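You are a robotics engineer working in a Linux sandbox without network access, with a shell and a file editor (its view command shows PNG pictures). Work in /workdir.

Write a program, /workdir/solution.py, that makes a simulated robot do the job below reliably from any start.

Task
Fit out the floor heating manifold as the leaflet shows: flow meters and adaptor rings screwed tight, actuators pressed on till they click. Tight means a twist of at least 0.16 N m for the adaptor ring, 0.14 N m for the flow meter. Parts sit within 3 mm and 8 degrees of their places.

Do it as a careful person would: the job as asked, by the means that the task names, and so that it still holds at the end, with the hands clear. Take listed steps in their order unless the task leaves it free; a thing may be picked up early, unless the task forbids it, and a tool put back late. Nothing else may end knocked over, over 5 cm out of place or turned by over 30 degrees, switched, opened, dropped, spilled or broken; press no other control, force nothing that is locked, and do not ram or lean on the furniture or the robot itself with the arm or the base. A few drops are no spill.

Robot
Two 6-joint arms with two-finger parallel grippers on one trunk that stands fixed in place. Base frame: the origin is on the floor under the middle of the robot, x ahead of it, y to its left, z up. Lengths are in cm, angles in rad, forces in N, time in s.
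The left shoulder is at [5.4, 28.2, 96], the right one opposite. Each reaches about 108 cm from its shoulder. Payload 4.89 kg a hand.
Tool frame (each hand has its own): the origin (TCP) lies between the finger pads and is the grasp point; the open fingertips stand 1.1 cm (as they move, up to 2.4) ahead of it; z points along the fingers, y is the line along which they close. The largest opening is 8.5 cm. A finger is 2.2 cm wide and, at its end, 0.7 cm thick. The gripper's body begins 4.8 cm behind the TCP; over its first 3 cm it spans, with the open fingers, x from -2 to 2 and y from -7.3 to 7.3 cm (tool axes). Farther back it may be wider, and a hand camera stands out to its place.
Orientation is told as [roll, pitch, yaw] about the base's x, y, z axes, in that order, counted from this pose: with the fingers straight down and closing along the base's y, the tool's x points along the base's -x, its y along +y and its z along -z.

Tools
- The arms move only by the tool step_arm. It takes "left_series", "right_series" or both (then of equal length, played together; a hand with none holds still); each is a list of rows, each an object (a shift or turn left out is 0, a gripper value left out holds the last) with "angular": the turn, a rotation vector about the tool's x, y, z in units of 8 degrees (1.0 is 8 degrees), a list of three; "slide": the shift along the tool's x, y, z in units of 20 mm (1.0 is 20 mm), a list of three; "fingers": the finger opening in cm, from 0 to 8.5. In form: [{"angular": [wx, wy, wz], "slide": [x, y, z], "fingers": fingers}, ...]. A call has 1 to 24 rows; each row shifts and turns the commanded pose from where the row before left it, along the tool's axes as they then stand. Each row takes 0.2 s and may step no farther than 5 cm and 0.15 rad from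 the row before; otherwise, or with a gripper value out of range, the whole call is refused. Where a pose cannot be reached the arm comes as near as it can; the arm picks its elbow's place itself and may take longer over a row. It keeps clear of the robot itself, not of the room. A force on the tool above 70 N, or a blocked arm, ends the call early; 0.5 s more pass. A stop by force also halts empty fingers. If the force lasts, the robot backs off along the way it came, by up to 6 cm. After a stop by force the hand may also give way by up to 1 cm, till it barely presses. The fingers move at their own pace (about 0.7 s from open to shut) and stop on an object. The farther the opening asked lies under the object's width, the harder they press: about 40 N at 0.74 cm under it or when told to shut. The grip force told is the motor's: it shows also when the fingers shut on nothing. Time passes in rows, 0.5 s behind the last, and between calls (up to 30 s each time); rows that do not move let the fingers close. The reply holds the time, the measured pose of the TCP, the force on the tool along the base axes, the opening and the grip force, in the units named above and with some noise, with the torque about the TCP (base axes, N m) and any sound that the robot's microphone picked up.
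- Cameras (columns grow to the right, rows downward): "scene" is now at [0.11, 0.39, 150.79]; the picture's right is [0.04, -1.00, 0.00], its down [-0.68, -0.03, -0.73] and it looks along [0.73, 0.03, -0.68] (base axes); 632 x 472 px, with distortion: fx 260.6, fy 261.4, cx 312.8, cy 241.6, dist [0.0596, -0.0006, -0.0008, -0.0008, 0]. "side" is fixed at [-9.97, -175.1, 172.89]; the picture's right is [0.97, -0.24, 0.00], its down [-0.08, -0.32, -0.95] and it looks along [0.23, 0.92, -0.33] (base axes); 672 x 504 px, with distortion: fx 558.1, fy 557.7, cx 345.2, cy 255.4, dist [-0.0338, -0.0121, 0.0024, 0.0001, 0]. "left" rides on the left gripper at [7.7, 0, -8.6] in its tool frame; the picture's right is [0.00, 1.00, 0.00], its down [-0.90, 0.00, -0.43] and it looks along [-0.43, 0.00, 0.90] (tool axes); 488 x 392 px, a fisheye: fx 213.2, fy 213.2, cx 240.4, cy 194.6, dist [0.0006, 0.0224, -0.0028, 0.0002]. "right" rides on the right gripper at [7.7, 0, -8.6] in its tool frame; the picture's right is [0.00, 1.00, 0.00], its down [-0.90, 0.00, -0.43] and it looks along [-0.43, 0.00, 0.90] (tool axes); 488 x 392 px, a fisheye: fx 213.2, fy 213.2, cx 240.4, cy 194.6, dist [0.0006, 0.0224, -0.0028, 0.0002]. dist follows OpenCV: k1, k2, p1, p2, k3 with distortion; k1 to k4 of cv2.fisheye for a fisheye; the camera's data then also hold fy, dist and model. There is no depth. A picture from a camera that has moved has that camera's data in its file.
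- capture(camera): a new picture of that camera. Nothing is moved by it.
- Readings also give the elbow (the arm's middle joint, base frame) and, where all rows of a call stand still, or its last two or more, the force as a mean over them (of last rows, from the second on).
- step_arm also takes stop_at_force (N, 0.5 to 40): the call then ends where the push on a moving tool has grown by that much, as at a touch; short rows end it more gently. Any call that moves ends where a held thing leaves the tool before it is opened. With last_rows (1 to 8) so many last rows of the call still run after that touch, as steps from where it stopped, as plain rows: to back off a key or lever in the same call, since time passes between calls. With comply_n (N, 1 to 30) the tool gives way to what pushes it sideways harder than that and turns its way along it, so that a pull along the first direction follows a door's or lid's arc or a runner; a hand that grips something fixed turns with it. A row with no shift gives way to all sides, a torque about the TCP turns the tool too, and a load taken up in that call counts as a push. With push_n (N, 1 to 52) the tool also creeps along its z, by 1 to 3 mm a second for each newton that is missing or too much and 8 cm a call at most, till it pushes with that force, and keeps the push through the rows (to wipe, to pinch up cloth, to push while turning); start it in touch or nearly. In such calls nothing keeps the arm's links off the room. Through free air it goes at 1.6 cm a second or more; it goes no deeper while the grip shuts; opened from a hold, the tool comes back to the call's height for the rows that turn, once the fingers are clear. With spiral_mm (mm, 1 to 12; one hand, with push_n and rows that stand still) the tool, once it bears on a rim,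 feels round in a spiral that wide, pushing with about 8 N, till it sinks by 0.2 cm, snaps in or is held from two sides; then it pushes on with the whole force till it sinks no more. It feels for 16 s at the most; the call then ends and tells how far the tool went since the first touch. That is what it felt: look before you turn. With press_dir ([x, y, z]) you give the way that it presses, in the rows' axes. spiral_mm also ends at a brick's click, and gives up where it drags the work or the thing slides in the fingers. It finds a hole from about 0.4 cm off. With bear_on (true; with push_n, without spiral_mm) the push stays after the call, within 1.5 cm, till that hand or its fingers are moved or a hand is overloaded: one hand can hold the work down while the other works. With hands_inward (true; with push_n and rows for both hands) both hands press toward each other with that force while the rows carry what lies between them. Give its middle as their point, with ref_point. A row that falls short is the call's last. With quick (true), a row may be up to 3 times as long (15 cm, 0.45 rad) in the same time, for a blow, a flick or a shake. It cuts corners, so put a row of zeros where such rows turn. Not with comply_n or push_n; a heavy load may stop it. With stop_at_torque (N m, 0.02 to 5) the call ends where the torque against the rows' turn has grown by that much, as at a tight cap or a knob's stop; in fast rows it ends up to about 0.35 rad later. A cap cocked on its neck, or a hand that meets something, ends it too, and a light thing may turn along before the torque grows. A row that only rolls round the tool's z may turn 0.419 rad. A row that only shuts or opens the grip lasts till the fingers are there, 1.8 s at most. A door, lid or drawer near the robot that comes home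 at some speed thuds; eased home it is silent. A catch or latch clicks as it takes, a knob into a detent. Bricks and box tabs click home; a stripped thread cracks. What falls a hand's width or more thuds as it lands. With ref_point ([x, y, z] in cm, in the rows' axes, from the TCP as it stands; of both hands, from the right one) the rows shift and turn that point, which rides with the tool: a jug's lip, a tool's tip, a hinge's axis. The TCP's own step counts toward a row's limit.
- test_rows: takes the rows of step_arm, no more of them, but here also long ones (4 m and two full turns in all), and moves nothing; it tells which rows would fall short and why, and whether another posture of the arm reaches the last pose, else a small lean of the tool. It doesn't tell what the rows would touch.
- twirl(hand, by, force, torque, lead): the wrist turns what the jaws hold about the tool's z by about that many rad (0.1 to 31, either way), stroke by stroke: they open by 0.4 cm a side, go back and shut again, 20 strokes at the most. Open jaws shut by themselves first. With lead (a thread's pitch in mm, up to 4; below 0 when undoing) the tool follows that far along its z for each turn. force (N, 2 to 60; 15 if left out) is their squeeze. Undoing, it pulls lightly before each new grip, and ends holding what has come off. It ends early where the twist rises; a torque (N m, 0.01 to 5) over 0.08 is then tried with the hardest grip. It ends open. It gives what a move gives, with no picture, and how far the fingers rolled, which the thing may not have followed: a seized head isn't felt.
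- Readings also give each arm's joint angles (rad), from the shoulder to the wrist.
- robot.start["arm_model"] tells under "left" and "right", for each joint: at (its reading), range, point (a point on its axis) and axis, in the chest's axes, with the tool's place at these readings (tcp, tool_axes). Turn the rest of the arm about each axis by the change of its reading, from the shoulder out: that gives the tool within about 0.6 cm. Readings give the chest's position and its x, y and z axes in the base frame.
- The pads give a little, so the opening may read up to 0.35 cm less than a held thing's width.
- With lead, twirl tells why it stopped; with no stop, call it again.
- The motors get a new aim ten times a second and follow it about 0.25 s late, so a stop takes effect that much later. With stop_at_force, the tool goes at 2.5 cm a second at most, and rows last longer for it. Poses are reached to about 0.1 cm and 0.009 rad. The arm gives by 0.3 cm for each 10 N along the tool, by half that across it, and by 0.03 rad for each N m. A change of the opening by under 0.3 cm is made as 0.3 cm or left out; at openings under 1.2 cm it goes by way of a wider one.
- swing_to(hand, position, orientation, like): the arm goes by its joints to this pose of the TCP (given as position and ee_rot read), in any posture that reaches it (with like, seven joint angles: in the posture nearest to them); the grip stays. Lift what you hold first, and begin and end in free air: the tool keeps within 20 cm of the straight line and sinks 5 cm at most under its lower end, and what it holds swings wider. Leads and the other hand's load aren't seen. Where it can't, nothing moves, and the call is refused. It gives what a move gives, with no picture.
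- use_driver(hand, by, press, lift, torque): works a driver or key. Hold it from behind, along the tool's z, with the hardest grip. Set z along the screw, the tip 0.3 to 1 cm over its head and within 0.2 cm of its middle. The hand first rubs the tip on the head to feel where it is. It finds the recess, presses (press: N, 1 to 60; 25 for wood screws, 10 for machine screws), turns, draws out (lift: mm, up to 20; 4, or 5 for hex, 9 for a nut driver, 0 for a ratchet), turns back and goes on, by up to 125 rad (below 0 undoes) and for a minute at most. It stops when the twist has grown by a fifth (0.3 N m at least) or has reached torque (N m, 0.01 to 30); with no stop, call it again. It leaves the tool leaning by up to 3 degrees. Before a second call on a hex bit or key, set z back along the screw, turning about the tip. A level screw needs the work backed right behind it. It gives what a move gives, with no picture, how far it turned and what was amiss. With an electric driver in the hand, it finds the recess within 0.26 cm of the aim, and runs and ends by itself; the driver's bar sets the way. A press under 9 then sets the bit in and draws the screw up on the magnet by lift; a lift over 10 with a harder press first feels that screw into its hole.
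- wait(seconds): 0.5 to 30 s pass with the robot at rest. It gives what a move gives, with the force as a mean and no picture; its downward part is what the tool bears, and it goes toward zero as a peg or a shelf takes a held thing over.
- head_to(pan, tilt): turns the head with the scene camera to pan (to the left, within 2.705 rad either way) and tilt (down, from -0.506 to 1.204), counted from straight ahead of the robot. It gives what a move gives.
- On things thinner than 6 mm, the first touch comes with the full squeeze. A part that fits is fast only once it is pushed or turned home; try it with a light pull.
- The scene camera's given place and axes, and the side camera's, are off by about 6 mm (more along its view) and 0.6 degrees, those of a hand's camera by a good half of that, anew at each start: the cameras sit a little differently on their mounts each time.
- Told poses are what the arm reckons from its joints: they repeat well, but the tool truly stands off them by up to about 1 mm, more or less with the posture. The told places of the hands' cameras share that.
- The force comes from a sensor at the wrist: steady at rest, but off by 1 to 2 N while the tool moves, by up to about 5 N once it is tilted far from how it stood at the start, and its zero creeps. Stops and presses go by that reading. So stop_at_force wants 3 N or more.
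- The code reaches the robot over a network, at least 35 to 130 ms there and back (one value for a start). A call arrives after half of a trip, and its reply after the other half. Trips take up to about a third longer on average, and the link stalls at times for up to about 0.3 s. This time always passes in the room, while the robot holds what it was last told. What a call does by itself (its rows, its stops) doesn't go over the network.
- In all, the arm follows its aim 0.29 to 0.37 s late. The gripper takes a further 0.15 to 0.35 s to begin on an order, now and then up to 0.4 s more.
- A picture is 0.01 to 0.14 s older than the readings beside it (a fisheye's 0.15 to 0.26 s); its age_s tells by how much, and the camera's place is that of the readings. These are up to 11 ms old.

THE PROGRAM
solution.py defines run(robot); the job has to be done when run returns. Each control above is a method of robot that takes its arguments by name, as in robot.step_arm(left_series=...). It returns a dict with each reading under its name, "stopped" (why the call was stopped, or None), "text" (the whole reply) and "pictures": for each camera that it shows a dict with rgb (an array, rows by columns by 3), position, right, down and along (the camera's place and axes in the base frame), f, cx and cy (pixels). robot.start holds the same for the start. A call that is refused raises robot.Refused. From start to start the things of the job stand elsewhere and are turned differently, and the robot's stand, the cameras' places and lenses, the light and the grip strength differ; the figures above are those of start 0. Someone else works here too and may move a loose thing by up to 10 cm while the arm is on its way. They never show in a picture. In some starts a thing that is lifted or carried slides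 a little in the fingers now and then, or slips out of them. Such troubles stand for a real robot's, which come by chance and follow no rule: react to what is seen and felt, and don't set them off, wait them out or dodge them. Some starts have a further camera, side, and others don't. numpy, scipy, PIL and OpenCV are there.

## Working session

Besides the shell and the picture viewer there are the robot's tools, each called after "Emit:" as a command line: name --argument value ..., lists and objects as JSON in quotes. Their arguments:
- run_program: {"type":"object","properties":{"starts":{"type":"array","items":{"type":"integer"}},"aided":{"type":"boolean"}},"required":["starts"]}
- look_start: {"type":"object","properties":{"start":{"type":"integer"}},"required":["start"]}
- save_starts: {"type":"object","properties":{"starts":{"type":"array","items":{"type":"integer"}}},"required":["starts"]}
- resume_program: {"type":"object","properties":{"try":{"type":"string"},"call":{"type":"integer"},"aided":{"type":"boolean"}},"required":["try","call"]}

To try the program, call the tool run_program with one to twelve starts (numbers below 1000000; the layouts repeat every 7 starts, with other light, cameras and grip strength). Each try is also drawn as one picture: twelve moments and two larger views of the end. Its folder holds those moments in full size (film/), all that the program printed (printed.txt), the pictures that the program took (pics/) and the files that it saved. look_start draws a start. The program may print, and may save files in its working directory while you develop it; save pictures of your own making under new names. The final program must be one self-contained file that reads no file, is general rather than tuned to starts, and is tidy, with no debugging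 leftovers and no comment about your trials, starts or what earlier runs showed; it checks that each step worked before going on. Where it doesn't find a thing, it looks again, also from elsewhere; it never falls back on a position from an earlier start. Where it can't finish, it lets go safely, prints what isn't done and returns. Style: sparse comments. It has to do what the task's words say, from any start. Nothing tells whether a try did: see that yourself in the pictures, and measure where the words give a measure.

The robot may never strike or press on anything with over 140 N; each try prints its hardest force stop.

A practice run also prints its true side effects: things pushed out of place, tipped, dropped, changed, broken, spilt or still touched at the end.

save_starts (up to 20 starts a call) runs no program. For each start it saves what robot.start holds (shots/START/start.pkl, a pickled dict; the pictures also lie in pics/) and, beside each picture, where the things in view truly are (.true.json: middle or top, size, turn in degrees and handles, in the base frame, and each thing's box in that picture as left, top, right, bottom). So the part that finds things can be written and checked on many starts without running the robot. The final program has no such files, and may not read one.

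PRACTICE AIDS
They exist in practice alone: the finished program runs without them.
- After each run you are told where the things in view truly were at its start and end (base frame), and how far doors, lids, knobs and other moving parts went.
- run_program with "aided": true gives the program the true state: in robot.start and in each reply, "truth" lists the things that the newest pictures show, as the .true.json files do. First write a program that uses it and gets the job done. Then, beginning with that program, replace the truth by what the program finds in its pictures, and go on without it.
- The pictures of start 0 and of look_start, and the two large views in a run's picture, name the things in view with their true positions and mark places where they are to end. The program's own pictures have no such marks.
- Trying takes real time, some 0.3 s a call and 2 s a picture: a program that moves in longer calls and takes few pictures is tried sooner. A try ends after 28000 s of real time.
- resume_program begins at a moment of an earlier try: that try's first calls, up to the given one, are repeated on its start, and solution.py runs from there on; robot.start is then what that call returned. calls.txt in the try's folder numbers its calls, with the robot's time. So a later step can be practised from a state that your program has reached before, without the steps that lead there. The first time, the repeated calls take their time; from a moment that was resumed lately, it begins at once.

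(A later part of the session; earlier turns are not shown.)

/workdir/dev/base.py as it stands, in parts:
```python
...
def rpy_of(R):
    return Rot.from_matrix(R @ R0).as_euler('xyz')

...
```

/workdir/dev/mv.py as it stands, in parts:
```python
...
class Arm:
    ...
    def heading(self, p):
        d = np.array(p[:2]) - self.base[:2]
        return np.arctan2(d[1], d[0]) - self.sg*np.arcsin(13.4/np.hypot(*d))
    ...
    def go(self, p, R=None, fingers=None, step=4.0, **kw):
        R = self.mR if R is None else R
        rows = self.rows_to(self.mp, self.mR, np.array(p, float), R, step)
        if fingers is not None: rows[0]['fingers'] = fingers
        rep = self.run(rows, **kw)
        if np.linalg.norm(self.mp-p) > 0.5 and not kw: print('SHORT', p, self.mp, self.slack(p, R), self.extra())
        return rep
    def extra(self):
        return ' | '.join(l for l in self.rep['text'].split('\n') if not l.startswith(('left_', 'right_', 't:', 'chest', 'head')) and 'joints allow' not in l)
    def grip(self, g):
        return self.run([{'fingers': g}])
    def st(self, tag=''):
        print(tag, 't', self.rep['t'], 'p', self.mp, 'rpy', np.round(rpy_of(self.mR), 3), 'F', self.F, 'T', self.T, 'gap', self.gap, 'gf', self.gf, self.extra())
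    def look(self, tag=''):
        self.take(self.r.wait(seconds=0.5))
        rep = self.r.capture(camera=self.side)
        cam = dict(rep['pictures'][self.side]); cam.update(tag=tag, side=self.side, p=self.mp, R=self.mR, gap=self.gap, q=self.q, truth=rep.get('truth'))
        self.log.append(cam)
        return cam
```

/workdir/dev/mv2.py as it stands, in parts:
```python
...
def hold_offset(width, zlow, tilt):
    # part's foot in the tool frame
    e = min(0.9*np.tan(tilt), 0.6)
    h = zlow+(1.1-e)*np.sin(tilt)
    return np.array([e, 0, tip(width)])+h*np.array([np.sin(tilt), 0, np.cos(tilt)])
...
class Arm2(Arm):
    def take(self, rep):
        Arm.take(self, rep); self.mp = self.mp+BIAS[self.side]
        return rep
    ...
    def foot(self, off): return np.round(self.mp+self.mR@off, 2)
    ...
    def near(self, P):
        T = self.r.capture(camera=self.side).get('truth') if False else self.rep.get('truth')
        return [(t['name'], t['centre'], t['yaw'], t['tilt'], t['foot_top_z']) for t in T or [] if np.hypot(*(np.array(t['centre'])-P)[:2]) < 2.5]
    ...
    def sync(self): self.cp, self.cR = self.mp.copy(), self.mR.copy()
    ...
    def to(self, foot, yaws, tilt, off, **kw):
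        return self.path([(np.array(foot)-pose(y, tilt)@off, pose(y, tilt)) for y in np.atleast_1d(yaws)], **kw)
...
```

View /tmp/a.png

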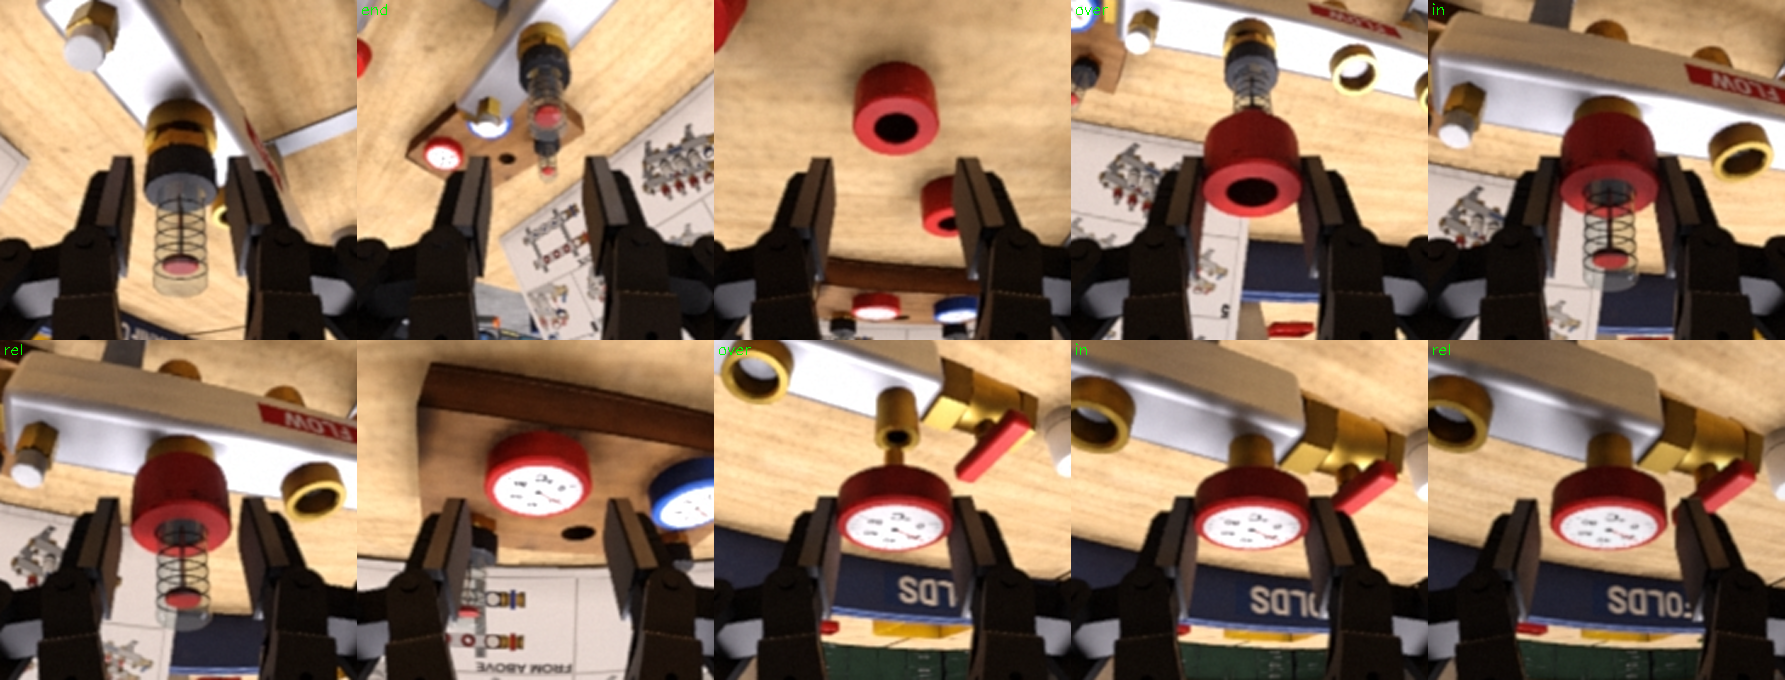

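```bash
cd /workdir/dev
cat > ex7.py <<'EOF'
def run(robot):
    np.set_printoptions(suppress=True)
    R = Arm2(robot,'left'); R.sync()
    Arm2(robot,'right').go([55,-45,110])
    tilt = 0.3; off = hold_offset(2.4, 1.5, tilt); P=np.array([90.4,7.5,92])
    R.to(P, -1.05, tilt, off); R.look(); R.sync(); R.to(P, -1.05, tilt, off)
    for i in range(4):
        R.to(P, np.linspace(-1.05,0.55,13)[1:], tilt, off); a=R.foot(off); R.to(P, np.linspace(0.55,-1.05,13)[1:], tilt, off); print(a, R.foot(off), np.round(rpy_of(R.mR),3))
    for i in range(2):
        for y in np.linspace(-1.05,0.55,5)[:-1]: R.to(P, y+np.array([.13,.27,.4]), tilt, off)
        a=R.foot(off); R.to(P, np.linspace(0.55,-1.05,13)[1:], tilt, off); print(a, R.foot(off), np.round(rpy_of(R.mR),3))
    def carry(name, src, dst, w, zlow, tilt, clear, depth, maxf, after=None):
        off = hold_offset(w, zlow, tilt); src=np.array(src); dst=np.array(dst)
        y0 = R.heading(src); y1 = R.heading(dst)
        R.to([*src[:2],88], y0, tilt, off, fingers=w+0.9); R.to(src+Z*5, y0, tilt, off); R.look(); R.sync()
        R.to(src, y0, tilt, off, step=1); R.grip(0); R.st('grip')
        R.to(src+Z*3, y0, tilt, off, step=1); R.to([*src[:2],88], y0, tilt, off); R.to([*dst[:2],88], y1, tilt, off)
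        R.to(dst+Z*clear, y1, tilt, off); R.look('over'); R.sync()
        if R.gap < w-0.3: return
        z = clear; F0 = R.F[2]
        N = lambda: [(t[1][:2],t[2],t[3],t[4][0]) for t in R.near(dst) if name in t[0]]
        for d in depth:
            z -= d; R.to(dst+Z*z, y1, tilt, off); print(round(z,2), R.foot(off)[2], R.F, R.extra(), N())
            if R.F[2]-F0 > maxf: break
        R.look('in'); R.sync()
        if after: after(N)
        R.grip(w+0.9); R.look('rel'); print(N()); R.sync(); R.to([*dst[:2],89], y1, tilt, off)
    def tw(N):
        for i in range(5):
            t=R.rep['t']
            rep = R.take(robot.twirl(hand='left', by=12, force=40, torque=0.22, lead=1.5)); print(R.rep['t']-t, R.mp, R.T, R.extra(), N())
            if 'twist' in R.extra() or 'torque' in R.extra(): break
    carry('insert',[72.63,37.0,74],[79.52,4.48,83.65],2.06,1.75,0.0,0.6,[.4,.2,.2,.2,.4,.4,.2,.2,.2,.3,.3,.3],15)
    carry('ring',[72.03,26.66,74],[79.52,4.48,83.65],3.85,0.2,0.0,1.6,[.6,.4,.4]+[.2]*10,7,tw)
    carry('actuator',[86.36,29.15,74],[79.52,4.48,83.65],4.2,2.5,0.0,1.9,[.6,.3]+[.2]*5+[.3]*10,42)
    pickle.dump(R.log, open('log.pkl','wb'))
EOF
cat base.py mv.py mv2.py ex7.py > ../solution.py
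```

```text
(no output)
```

Emit:
run_program --starts '[0]' --aided true

```text
start 0: the program ran to its end; ended at 238 s after 117 calls; force stops 0; side effects: none; picture: runs/008_start0/film.png
truly, at the start (base frame, cm): valve insert middle [72.6, 37.0, 75.5], turned -69.0 degrees; locking collar middle [80.4, -22.7, 75.1], turned -83.0 degrees; valve insert middle [64.1, 27.3, 75.5], turned -83.0 degrees; locking collar middle [73.1, -26.3, 75.1], turned -100.0 degrees; valve insert middle [73.1, 10.7, 75.5], turned -54.0 degrees; locking collar middle [68.3, -33.7, 75.1], turned -51.0 degrees; red thermometer middle [92.7, -26.7, 76.2], turned -101.0 degrees; blue thermometer middle [94.0, -19.9, 76.2], turned -101.0 degrees; adaptor ring middle [73.2, 43.7, 74.9], turned -122.0 degrees; zone actuator middle [94.7, 29.6, 76.6], turned -71.0 degrees; flow meter middle [99.8, -18.9, 78.8], turned -101.0 degrees; adaptor ring middle [72.0, 26.7, 74.9], turned -103.0 degrees; zone actuator middle [90.1, 36.6, 76.6], turned -111.0 degrees; flow meter middle [98.8, -24.3, 78.8], turned -101.0 degrees; adaptor ring middle [81.3, 19.7, 74.9], turned -63.0 degrees; zone actuator middle [86.3, 29.2, 76.6], turned -91.0 degrees
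truly, at the end (base frame, cm): valve insert middle [79.5, 4.5, 83.5], turned -93.0 degrees; locking collar middle [80.4, -22.7, 75.1], turned -83.0 degrees; valve insert middle [64.1, 27.3, 75.5], turned -83.0 degrees; locking collar middle [73.1, -26.3, 75.1], turned -100.0 degrees; valve insert middle [73.1, 10.7, 75.5], turned -54.0 degrees; locking collar middle [68.3, -33.7, 75.1], turned -51.0 degrees; red thermometer middle [92.7, -26.7, 76.2], turned -101.0 degrees; blue thermometer middle [94.0, -19.9, 76.2], turned -101.0 degrees; adaptor ring middle [73.2, 43.7, 74.9], turned -122.0 degrees; zone actuator middle [94.7, 29.6, 76.6], turned -71.0 degrees; flow meter middle [99.8, -18.9, 78.8], turned -101.0 degrees; adaptor ring middle [79.5, 4.5, 83.4], turned -110.0 degrees; zone actuator middle [90.1, 36.6, 76.6], turned -111.0 degrees; flow meter middle [98.8, -24.3, 78.8], turned -101.0 degrees; adaptor ring middle [81.3, 19.7, 74.9], turned -63.0 degrees; zone actuator middle [79.5, 4.5, 86.2], turned -108.0 degrees
 82.0)]
-1.8 82.04 [ 0.9 -3.3  3.7]  [([79.5, 4.5], -93.0, 0, 82.0)]
-2.1 82.04 [-0.3 -2.6  9.6]  [([79.5, 4.5], -93.0, 0, 82.0)]
-2.4 82.04 [-2.  -2.  15.1]  [([79.5, 4.5], -93.0, 0, 82.0)]
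[([79.5, 4.5], -93.0, 0, 82.0)]
grip t 86.5 p [72.047 26.735 76.576] rpy [ 0.007  0.003 -0.028] F [ 0.1 -0.4  0.4] T [0.08 0.03 0.01] gap 3.87 gf 39.5 
1.0 84.63 [ 0.1 -0.1  0.2]  [([79.6, 4.6], -119.0, 0, 84.5)]
0.6 84.2 [ 0.5 -0.3  0.5]  [([79.4, 4.6], -119.0, 0, 84.1)]
0.2 83.82 [ 0.  -0.6  0.8]  [([79.5, 4.6], -119.0, 0, 83.7)]
-0.0 83.58 [-0.1 -0.7  0.3]  [([79.5, 4.6], -119.0, 0, 83.5)]
-0.2 83.48 [ 0.1 -0.9  2.1]  [([79.5, 4.6], -119.0, 0, 83.4)]
-0.4 83.29 [ 0.8 -1.9  0.6]  [([79.5, 4.6], -119.0, 0, 83.2)]
-0.6 83.04 [ 0.  -1.9  0.2]  [([79.5, 4.5], -120.0, 1, 82.9)]
-0.8 83.0 [-0.3 -5.   2.3]  [([79.5, 4.5], -120.0, 0, 82.9)]
-1.0 83.0 [-0.8 -3.5  5.5]  [([79.5, 4.5], -120.0, 0, 82.9)]
-1.2 83.0 [-1.8 -3.   9.1]  [([79.5, 4.5], -120.0, 0, 82.9)]
46.0 [79.557  4.375 85.286] [0.05 0.04 0.01] fingers rolled: 12.008 | strokes: 5 [([79.5, 4.5], -86.0, 0, 82.6)]
50.599999999999994 [79.567  4.405 85.206] [0.14 0.09 0.  ] fingers rolled: 6.685 | strokes: 5 | stopped: the twist at the wrist rose to the torque asked for [([79.5, 4.5], -110.0, 0, 82.4)]
[([79.5, 4.5], -110.0, 0, 82.4)]
grip t 211.0 p [86.397 29.145 78.706] rpy [0.005 0.008 0.005] F [-0.3 -0.4  1.1] T [0.05 0.   0.01] gap 4.2 gf 39.2 
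1.3 84.93 [ 0.  -0.6 -0.5]  [([79.4, 4.6], -108.0, 0, 84.9)]
1.0 84.58 [ 0.  -0.6 -0.1]  [([79.4, 4.6], -108.0, 0, 84.6)]
0.8 84.45 [ 0.1 -0.5 -0.6]  [([79.4, 4.6], -108.0, 0, 84.5)]
0.6 84.29 [-0.1 -0.4 -0.5]  [([79.4, 4.6], -108.0, 0, 84.3)]
0.4 83.98 [ 0.1 -0.8 -0.2]  [([79.5, 4.6], -108.0, 0, 84.0)]
0.2 83.87 [ 0.6 -1.7 -0.1]  [([79.5, 4.5], -108.0, 1, 83.9)]
-0.0 83.73 [ 0.2 -2.   2. ]  [([79.5, 4.5], -108.0, 0, 83.8)]
-0.3 83.73 [-0.6 -3.   8. ]  [([79.5, 4.5], -108.0, 0, 83.7)]
-0.6 83.72 [-1.4 -2.7 13.5]  [([79.5, 4.5], -108.0, 0, 83.7)]
-0.9 83.71 [-2.1 -2.5 17. ]  [([79.5, 4.5], -108.0, 0, 83.7)]
-1.2 83.7 [-1.3 -1.7 21.7]  [([79.5, 4.5], -108.0, 1, 83.7)]
-1.5 83.59 [-3.8 -1.4 27.7] heard: snap [([79.5, 4.5], -108.0, 0, 83.6)]
-1.8 83.59 [-5.3 -0.7 31.1]  [([79.5, 4.5], -108.0, 0, 83.6)]
-2.1 83.58 [-7.   0.4 36.2]  [([79.5, 4.5], -108.0, 0, 83.6)]
-2.4 83.44 [-8.   0.1 38.6]  [([79.5, 4.5], -108.0, 0, 83.6)]
-2.7 83.13 [-4.3 -0.7 38.8]  [([79.5, 4.5], -108.0, 0, 83.6)]
-3.0 82.78 [-3.8 -2.3 39.2]  [([79.5, 4.5], -108.0, 0, 83.6)]
[([79.5, 4.5], -108.0, 0, 83.6)]
```

```bash
cd /workdir; cut -c1-330 runs/008_start0/printed.txt | head -48
```

```text
[90.38  7.5  92.02] [90.34  7.55 92.  ] [-0.002 -0.302 -1.049]
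[90.31  7.58 92.03] [90.26  7.58 92.03] [ 0.002 -0.298 -1.056]
[90.21  7.61 92.02] [90.2   7.6  92.06] [ 0.007 -0.302 -1.058]
[90.14  7.61 91.97] [90.07  7.58 92.01] [-0.    -0.297 -1.047]
[90.07  7.6  92.03] [90.01  7.65 92.02] [ 0.    -0.299 -1.056]
[89.97  7.59 92.  ] [89.91  7.63 92.04] [ 0.003 -0.306 -1.054]
grip t 57.1 p [72.647 37.165 78.226] rpy [-0.002 -0.002  0.124] F [ 0.7 -0.3  0.2] T [0.04 0.07 0.  ] gap 2.08 gf 39.9 
0.2 83.9 [ 0.5 -0.3 -0.1]  [([79.5, 4.6], -93.0, 0, 83.8)]
-0.0 83.61 [-0.5 -0.7 -0.3]  [([79.5, 4.6], -93.0, 0, 83.6)]
-0.2 83.49 [ 0.  -0.2  0.1]  [([79.5, 4.6], -93.0, 0, 83.5)]
-0.4 83.44 [ 0.1 -1.8  3. ]  [([79.5, 4.6], -93.0, 0, 83.4)]
-0.8 82.88 [ 3.6 -3.8  0.6]  [([79.5, 4.5], -93.0, 0, 82.8)]
-1.2 82.46 [ 2.5 -3.4  0.8]  [([79.5, 4.5], -93.0, 0, 82.4)]
-1.4 82.26 [ 2.3 -3.7  1.3]  [([79.5, 4.5], -93.0, 0, 82.2)]
-1.6 82.07 [ 1.6 -3.3  0.8]  [([79.5, 4.5], -93.0, 0, 82.0)]
-1.8 82.04 [ 0.9 -3.3  3.7]  [([79.5, 4.5], -93.0, 0, 82.0)]
-2.1 82.04 [-0.3 -2.6  9.6]  [([79.5, 4.5], -93.0, 0, 82.0)]
-2.4 82.04 [-2.  -2.  15.1]  [([79.5, 4.5], -93.0, 0, 82.0)]
[([79.5, 4.5], -93.0, 0, 82.0)]
grip t 86.5 p [72.047 26.735 76.576] rpy [ 0.007  0.003 -0.028] F [ 0.1 -0.4  0.4] T [0.08 0.03 0.01] gap 3.87 gf 39.5 
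1.0 84.63 [ 0.1 -0.1  0.2]  [([79.6, 4.6], -119.0, 0, 84.5)]
0.6 84.2 [ 0.5 -0.3  0.5]  [([79.4, 4.6], -119.0, 0, 84.1)]
0.2 83.82 [ 0.  -0.6  0.8]  [([79.5, 4.6], -119.0, 0, 83.7)]
-0.0 83.58 [-0.1 -0.7  0.3]  [([79.5, 4.6], -119.0, 0, 83.5)]
-0.2 83.48 [ 0.1 -0.9  2.1]  [([79.5, 4.6], -119.0, 0, 83.4)]
-0.4 83.29 [ 0.8 -1.9  0.6]  [([79.5, 4.6], -119.0, 0, 83.2)]
-0.6 83.04 [ 0.  -1.9  0.2]  [([79.5, 4.5], -120.0, 1, 82.9)]
-0.8 83.0 [-0.3 -5.   2.3]  [([79.5, 4.5], -120.0, 0, 82.9)]
-1.0 83.0 [-0.8 -3.5  5.5]  [([79.5, 4.5], -120.0, 0, 82.9)]
-1.2 83.0 [-1.8 -3.   9.1]  [([79.5, 4.5], -120.0, 0, 82.9)]
46.0 [79.557  4.375 85.286] [0.05 0.04 0.01] fingers rolled: 12.008 | strokes: 5 [([79.5, 4.5], -86.0, 0, 82.6)]
50.599999999999994 [79.567  4.405 85.206] [0.14 0.09 0.  ] fingers rolled: 6.685 | strokes: 5 | stopped: the twist at the wrist rose to the torque asked for [([79.5, 4.5], -110.0, 0, 82.4)]
[([79.5, 4.5], -110.0, 0, 82.4)]
grip t 211.0 p [86.397 29.145 78.706] rpy [0.005 0.008 0.005] F [-0.3 -0.4  1.1] T [0.05 0.   0.01] gap 4.2 gf 39.2 
1.3 84.93 [ 0.  -0.6 -0.5]  [([79.4, 4.6], -108.0, 0, 84.9)]
1.0 84.58 [ 0.  -0.6 -0.1]  [([79.4, 4.6], -108.0, 0, 84.6)]
0.8 84.45 [ 0.1 -0.5 -0.6]  [([79.4, 4.6], -108.0, 0, 84.5)]
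0.6 84.29 [-0.1 -0.4 -0.5]  [([79.4, 4.6], -108.0, 0, 84.3)]
0.4 83.98 [ 0.1 -0.8 -0.2]  [([79.5, 4.6], -108.0, 0, 84.0)]
0.2 83.87 [ 0.6 -1.7 -0.1]  [([79.5, 4.5], -108.0, 1, 83.9)]
-0.0 83.73 [ 0.2 -2.   2. ]  [([79.5, 4.5], -108.0, 0, 83.8)]
-0.3 83.73 [-0.6 -3.   8. ]  [([79.5, 4.5], -108.0, 0, 83.7)]
-0.6 83.72 [-1.4 -2.7 13.5]  [([79.5, 4.5], -108.0, 0, 83.7)]
-0.9 83.71 [-2.1 -2.5 17. ]  [([79.5, 4.5], -108.0, 0, 83.7)]
-1.2 83.7 [-1.3 -1.7 21.7]  [([79.5, 4.5], -108.0, 1, 83.7)]
-1.5 83.59 [-3.8 -1.4 27.7] heard: snap [([79.5, 4.5], -108.0, 0, 83.6)]
-1.8 83.59 [-5.3 -0.7 31.1]  [([79.5, 4.5], -108.0, 0, 83.6)]
-2.1 83.58 [-7.   0.4 36.2]  [([79.5, 4.5], -108.0, 0, 83.6)]
```

```bash
cd /workdir; ls -la . dev runs shots; cat dev/base.py dev/mv.py dev/mv2.py
```

```text
.:
total 44
drwxr-xr-x  7 agent agent 4096 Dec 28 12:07 .
drwxr-xr-x 22 root  root  4096 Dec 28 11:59 ..
drwxr-xr-x  2 agent agent 4096 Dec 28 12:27 dev
drwxr-xr-x  2 agent agent 4096 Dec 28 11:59 pics
drwxr-xr-x  9 agent agent 4096 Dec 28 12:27 runs
drwxr-xr-x 16 agent agent 4096 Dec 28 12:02 shots
-rw-r--r--  1 agent agent 9825 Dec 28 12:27 solution.py
drwxr-xr-x  3 agent agent 4096 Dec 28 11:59 start0

dev:
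total 76
drwxr-xr-x 2 agent agent 4096 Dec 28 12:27 .
drwxr-xr-x 7 agent agent 4096 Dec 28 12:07 ..
-rw-r--r-- 1 agent agent 2054 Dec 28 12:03 base.py
-rw-r--r-- 1 agent agent  888 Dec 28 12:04 ex1.py
-rw-r--r-- 1 agent agent 1905 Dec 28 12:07 ex2.py
-rw-r--r-- 1 agent agent 1601 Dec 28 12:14 ex3.py
-rw-r--r-- 1 agent agent 1054 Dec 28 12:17 ex4.py
-rw-r--r-- 1 agent agent 1293 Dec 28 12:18 ex5.py
-rw-r--r-- 1 agent agent 2134 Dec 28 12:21 ex6.py
-rw-r--r-- 1 agent agent 2390 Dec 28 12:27 ex7.py
-rw-r--r-- 1 agent agent 3257 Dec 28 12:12 geo0.py
-rw-r--r-- 1 agent agent 2970 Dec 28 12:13 geo1.py
-rw-r--r-- 1 agent agent  916 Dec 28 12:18 grip0.py
-rw-r--r-- 1 agent agent 2064 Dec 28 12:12 lathe.py
-rw-r--r-- 1 agent agent 3241 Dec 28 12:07 mv.py
-rw-r--r-- 1 agent agent 2140 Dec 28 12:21 mv2.py
-rw-r--r-- 1 agent agent  698 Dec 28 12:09 sheet.py
-rw-r--r-- 1 agent agent  785 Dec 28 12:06 top.py
-rw-r--r-- 1 agent agent  376 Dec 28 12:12 x0.npy

runs:
total 36
drwxr-xr-x 9 agent agent 4096 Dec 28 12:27 .
drwxr-xr-x 7 agent agent 4096 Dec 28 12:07 ..
drwxr-xr-x 4 agent agent 4096 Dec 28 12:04 002_start0
drwxr-xr-x 4 agent agent 4096 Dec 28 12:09 003_start0
drwxr-xr-x 4 agent agent 4096 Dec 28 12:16 004_start0
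drwxr-xr-x 4 agent agent 4096 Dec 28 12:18 005_start0
drwxr-xr-x 4 agent agent 4096 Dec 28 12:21 006_start0
drwxr-xr-x 4 agent agent 4096 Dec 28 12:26 007_start0
drwxr-xr-x 4 agent agent 4096 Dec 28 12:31 008_start0

shots:
total 64
drwxr-xr-x 16 agent agent 4096 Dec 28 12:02 .
drwxr-xr-x  7 agent agent 4096 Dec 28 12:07 ..
drwxr-xr-x  3 agent agent 4096 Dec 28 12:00 0
drwxr-xr-x  3 agent agent 4096 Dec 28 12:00 1
drwxr-xr-x  3 agent agent 4096 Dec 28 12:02 10
drwxr-xr-x  3 agent agent 4096 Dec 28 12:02 11
drwxr-xr-x  3 agent agent 4096 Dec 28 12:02 12
drwxr-xr-x  3 agent agent 4096 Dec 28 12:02 13
drwxr-xr-x  3 agent agent 4096 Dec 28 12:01 2
drwxr-xr-x  3 agent agent 4096 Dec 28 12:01 3
drwxr-xr-x  3 agent agent 4096 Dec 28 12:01 4
drwxr-xr-x  3 agent agent 4096 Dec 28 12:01 5
drwxr-xr-x  3 agent agent 4096 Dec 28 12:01 6
drwxr-xr-x  3 agent agent 4096 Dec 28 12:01 7
drwxr-xr-x  3 agent agent 4096 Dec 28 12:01 8
drwxr-xr-x  3 agent agent 4096 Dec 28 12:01 9
import numpy as np, cv2, pickle
from scipy.spatial.transform import Rotation as Rot

R0 = np.diag([-1.0, 1.0, -1.0])
def rot_of(rpy):
    return Rot.from_euler('xyz', rpy).as_matrix() @ R0
def rpy_of(R):
    return Rot.from_matrix(R @ R0).as_euler('xyz')

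def project(cam, P):
    P = np.asarray(P, float)
    M = np.array([cam['right'], cam['down'], cam['along']])
    q = (P - cam['position']) @ M.T
    d = cam['dist']
    if cam['model'] == 'fisheye':
        r = np.hypot(q[..., 0], q[..., 1]) + 1e-12
        t = np.arctan2(r, q[..., 2]); t2 = t*t
        s = t*(1+t2*(d[0]+t2*(d[1]+t2*(d[2]+t2*d[3]))))/r
        x, y = q[..., 0]*s, q[..., 1]*s
    else:
        a, b = q[..., 0]/q[..., 2], q[..., 1]/q[..., 2]
        r2 = a*a+b*b
        k = 1+r2*(d[0]+r2*(d[1]+r2*d[4]))
        x = a*k+2*d[2]*a*b+d[3]*(r2+2*a*a)
        y = b*k+d[2]*(r2+2*b*b)+2*d[3]*a*b
    return np.stack([cam['f']*x+cam['cx'], cam['fy']*y+cam['cy']], -1)

def rays(cam, uv):
    uv = np.asarray(uv, float)
    x = (uv[..., 0]-cam['cx'])/cam['f']; y = (uv[..., 1]-cam['cy'])/cam['fy']
    d = cam['dist']
    if cam['model'] == 'fisheye':
        r = np.hypot(x, y)+1e-12; t = r.copy()
        for _ in range(12):
            t2 = t*t
            t = r/(1+t2*(d[0]+t2*(d[1]+t2*(d[2]+t2*d[3]))))
        q = np.stack([x/r*np.sin(t), y/r*np.sin(t), np.cos(t)], -1)
    else:
        a, b = x, y
        for _ in range(20):
            r2 = a*a+b*b
            k = 1+r2*(d[0]+r2*(d[1]+r2*d[4]))
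            a, b = (x-2*d[2]*a*b-d[3]*(r2+2*a*a))/k, (y-d[2]*(r2+2*b*b)-2*d[3]*a*b)/k
        q = np.stack([a, b, np.ones_like(a)], -1); q = q/np.linalg.norm(q, axis=-1, keepdims=True)
    return q @ np.array([cam['right'], cam['down'], cam['along']])

def on_plane(cam, uv, z):
    d = rays(cam, uv)
    return cam['position'] + d*((z-cam['position'][2])/d[..., 2])[..., None]

def triang(obs):
    A = np.zeros((3,3)); b = np.zeros(3)
    for cam, uv in obs:
        d = rays(cam, uv); M = np.eye(3)-np.outer(d,d); A += M; b += M@cam['position']
    return np.linalg.solve(A,b)

def pose(yaw, tilt=0.0):
    return Rot.from_euler('yz', [-tilt, yaw]).as_matrix() @ R0

class Arm:
    def __init__(self, robot, side):
        self.r, self.side = robot, side
        self.sg = 1.0 if side == 'right' else -1.0
        self.base = np.array([6.0, -42.0*self.sg, 96.0])
        self.take(robot.start)
        self.log = []
    def take(self, rep):
        s = self.side
        self.rep = rep
        self.mp = np.array(rep[s+'_position'], float); self.mR = rot_of(rep[s+'_ee_rot'])
        self.F = np.array(rep[s+'_contact_force']); self.T = np.array(rep[s+'_wrist_torque'])
        self.gap = rep[s+'_finger_gap']; self.q = np.array(rep[s+'_joint angles']); self.gf = rep[s+'_grip_force']
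        return rep
    def heading(self, p):
        d = np.array(p[:2]) - self.base[:2]
        return np.arctan2(d[1], d[0]) - self.sg*np.arcsin(13.4/np.hypot(*d))
    def slack(self, p, R):
        c = np.array(p) - 24.2*R[:, 2]
        a = self.heading(c)
        er = np.array([np.cos(a), np.sin(a), 0]); el = np.array([-er[1], er[0], 0])
        ax = np.cross(R[:, 2], el); ax /= np.linalg.norm(ax)
        w = c - 10*ax - self.base
        return 81.7 - np.hypot(w @ er, w[2])
    def need(self, p, yaw=None, m=1.0):
        yaw = self.heading(p) if yaw is None else yaw
        for t in np.arange(0, 1.2, 0.01):
            if self.slack(p, pose(yaw, t)) > m: return t
    def rows_to(self, p0, Ra, p, R, step=4.0, astep=0.14, nmin=1):
        rv = Rot.from_matrix(Ra.T @ R).as_rotvec()
        n = int(max(nmin, np.ceil(np.linalg.norm(p-p0)/step), np.ceil(np.linalg.norm(rv)/astep)))
        rows = []
        for i in range(n):
            Ri = Ra @ Rot.from_rotvec(rv*i/n).as_matrix()
            rows.append({'slide': (Ri.T @ (p-p0)/n/2).tolist(), 'angular': (rv/n/np.radians(8)).tolist()})
        return rows
    def run(self, rows, **kw):
        for i in range(0, len(rows), 24):
            rep = self.take(self.r.step_arm(**{self.side+'_series': rows[i:i+24]}, **kw))
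            if rep['stopped']: print('stopped', rep['stopped']); break
        return rep
    def go(self, p, R=None, fingers=None, step=4.0, **kw):
        R = self.mR if R is None else R
        rows = self.rows_to(self.mp, self.mR, np.array(p, float), R, step)
        if fingers is not None: rows[0]['fingers'] = fingers
        rep = self.run(rows, **kw)
        if np.linalg.norm(self.mp-p) > 0.5 and not kw: print('SHORT', p, self.mp, self.slack(p, R), self.extra())
        return rep
    def extra(self):
        return ' | '.join(l for l in self.rep['text'].split('\n') if not l.startswith(('left_', 'right_', 't:', 'chest', 'head')) and 'joints allow' not in l)
    def grip(self, g):
        return self.run([{'fingers': g}])
    def st(self, tag=''):
        print(tag, 't', self.rep['t'], 'p', self.mp, 'rpy', np.round(rpy_of(self.mR), 3), 'F', self.F, 'T', self.T, 'gap', self.gap, 'gf', self.gf, self.extra())
    def look(self, tag=''):
        self.take(self.r.wait(seconds=0.5))
        rep = self.r.capture(camera=self.side)
        cam = dict(rep['pictures'][self.side]); cam.update(tag=tag, side=self.side, p=self.mp, R=self.mR, gap=self.gap, q=self.q, truth=rep.get('truth'))
        self.log.append(cam)
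        return cam

def tip(g):
    return np.sqrt(5.75**2-(g/2-0.57)**2)-3.3
def hold_offset(width, zlow, tilt):
    # part's foot in the tool frame
    e = min(0.9*np.tan(tilt), 0.6)
    h = zlow+(1.1-e)*np.sin(tilt)
    return np.array([e, 0, tip(width)])+h*np.array([np.sin(tilt), 0, np.cos(tilt)])
Z = np.array([0, 0, 1.0])
BIAS = {'right': np.array([-0.042, 0.086, 0.056]), 'left': np.array([0.077, -0.045, 0.026])}
class Arm2(Arm):
    def take(self, rep):
        Arm.take(self, rep); self.mp = self.mp+BIAS[self.side]
        return rep
    def at(self, foot, yaw, tilt, off, **kw):
        R = pose(yaw, tilt)
        return self.go(np.array(foot)-R@off, R, **kw)
    def foot(self, off): return np.round(self.mp+self.mR@off, 2)
    def rel(self, d, n=1, **kw):
        return self.run([{'slide': (self.mR.T@np.array(d)/n/2).tolist()}]*n, **kw)
    def near(self, P):
        T = self.r.capture(camera=self.side).get('truth') if False else self.rep.get('truth')
        return [(t['name'], t['centre'], t['yaw'], t['tilt'], t['foot_top_z']) for t in T or [] if np.hypot(*(np.array(t['centre'])-P)[:2]) < 2.5]
    def turn(self, off, a, dz, n, **kw):
        p, R = self.mp.copy(), self.mR.copy(); c = p+R@off; rows = []
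        for i in range(1, n+1):
            R2 = Rot.from_euler('z', a*i/n).as_matrix()@self.mR
            p2 = c+Z*dz*i/n-R2@off
            rows += self.rows_to(p, R, p2, R2, 5, 0.149); p, R = p2, R2
        return self.run(rows, **kw)
    def sync(self): self.cp, self.cR = self.mp.copy(), self.mR.copy()
    def path(self, poses, fingers=None, step=4.0, **kw):
        rows = []
        for p, R in poses:
            rows += self.rows_to(self.cp, self.cR, p, R, step, 0.149); self.cp, self.cR = np.array(p), R
        if fingers is not None: rows[0]['fingers'] = fingers
        rep = self.run(rows, **kw)
        if rep['stopped']: self.sync()
        return rep
    def to(self, foot, yaws, tilt, off, **kw):
        return self.path([(np.array(foot)-pose(y, tilt)@off, pose(y, tilt)) for y in np.atleast_1d(yaws)], **kw)
    def tz(self, off):
        return round(self.T[2]-np.cross(self.mR@off*0.4, self.F)[2]/100, 3)
```

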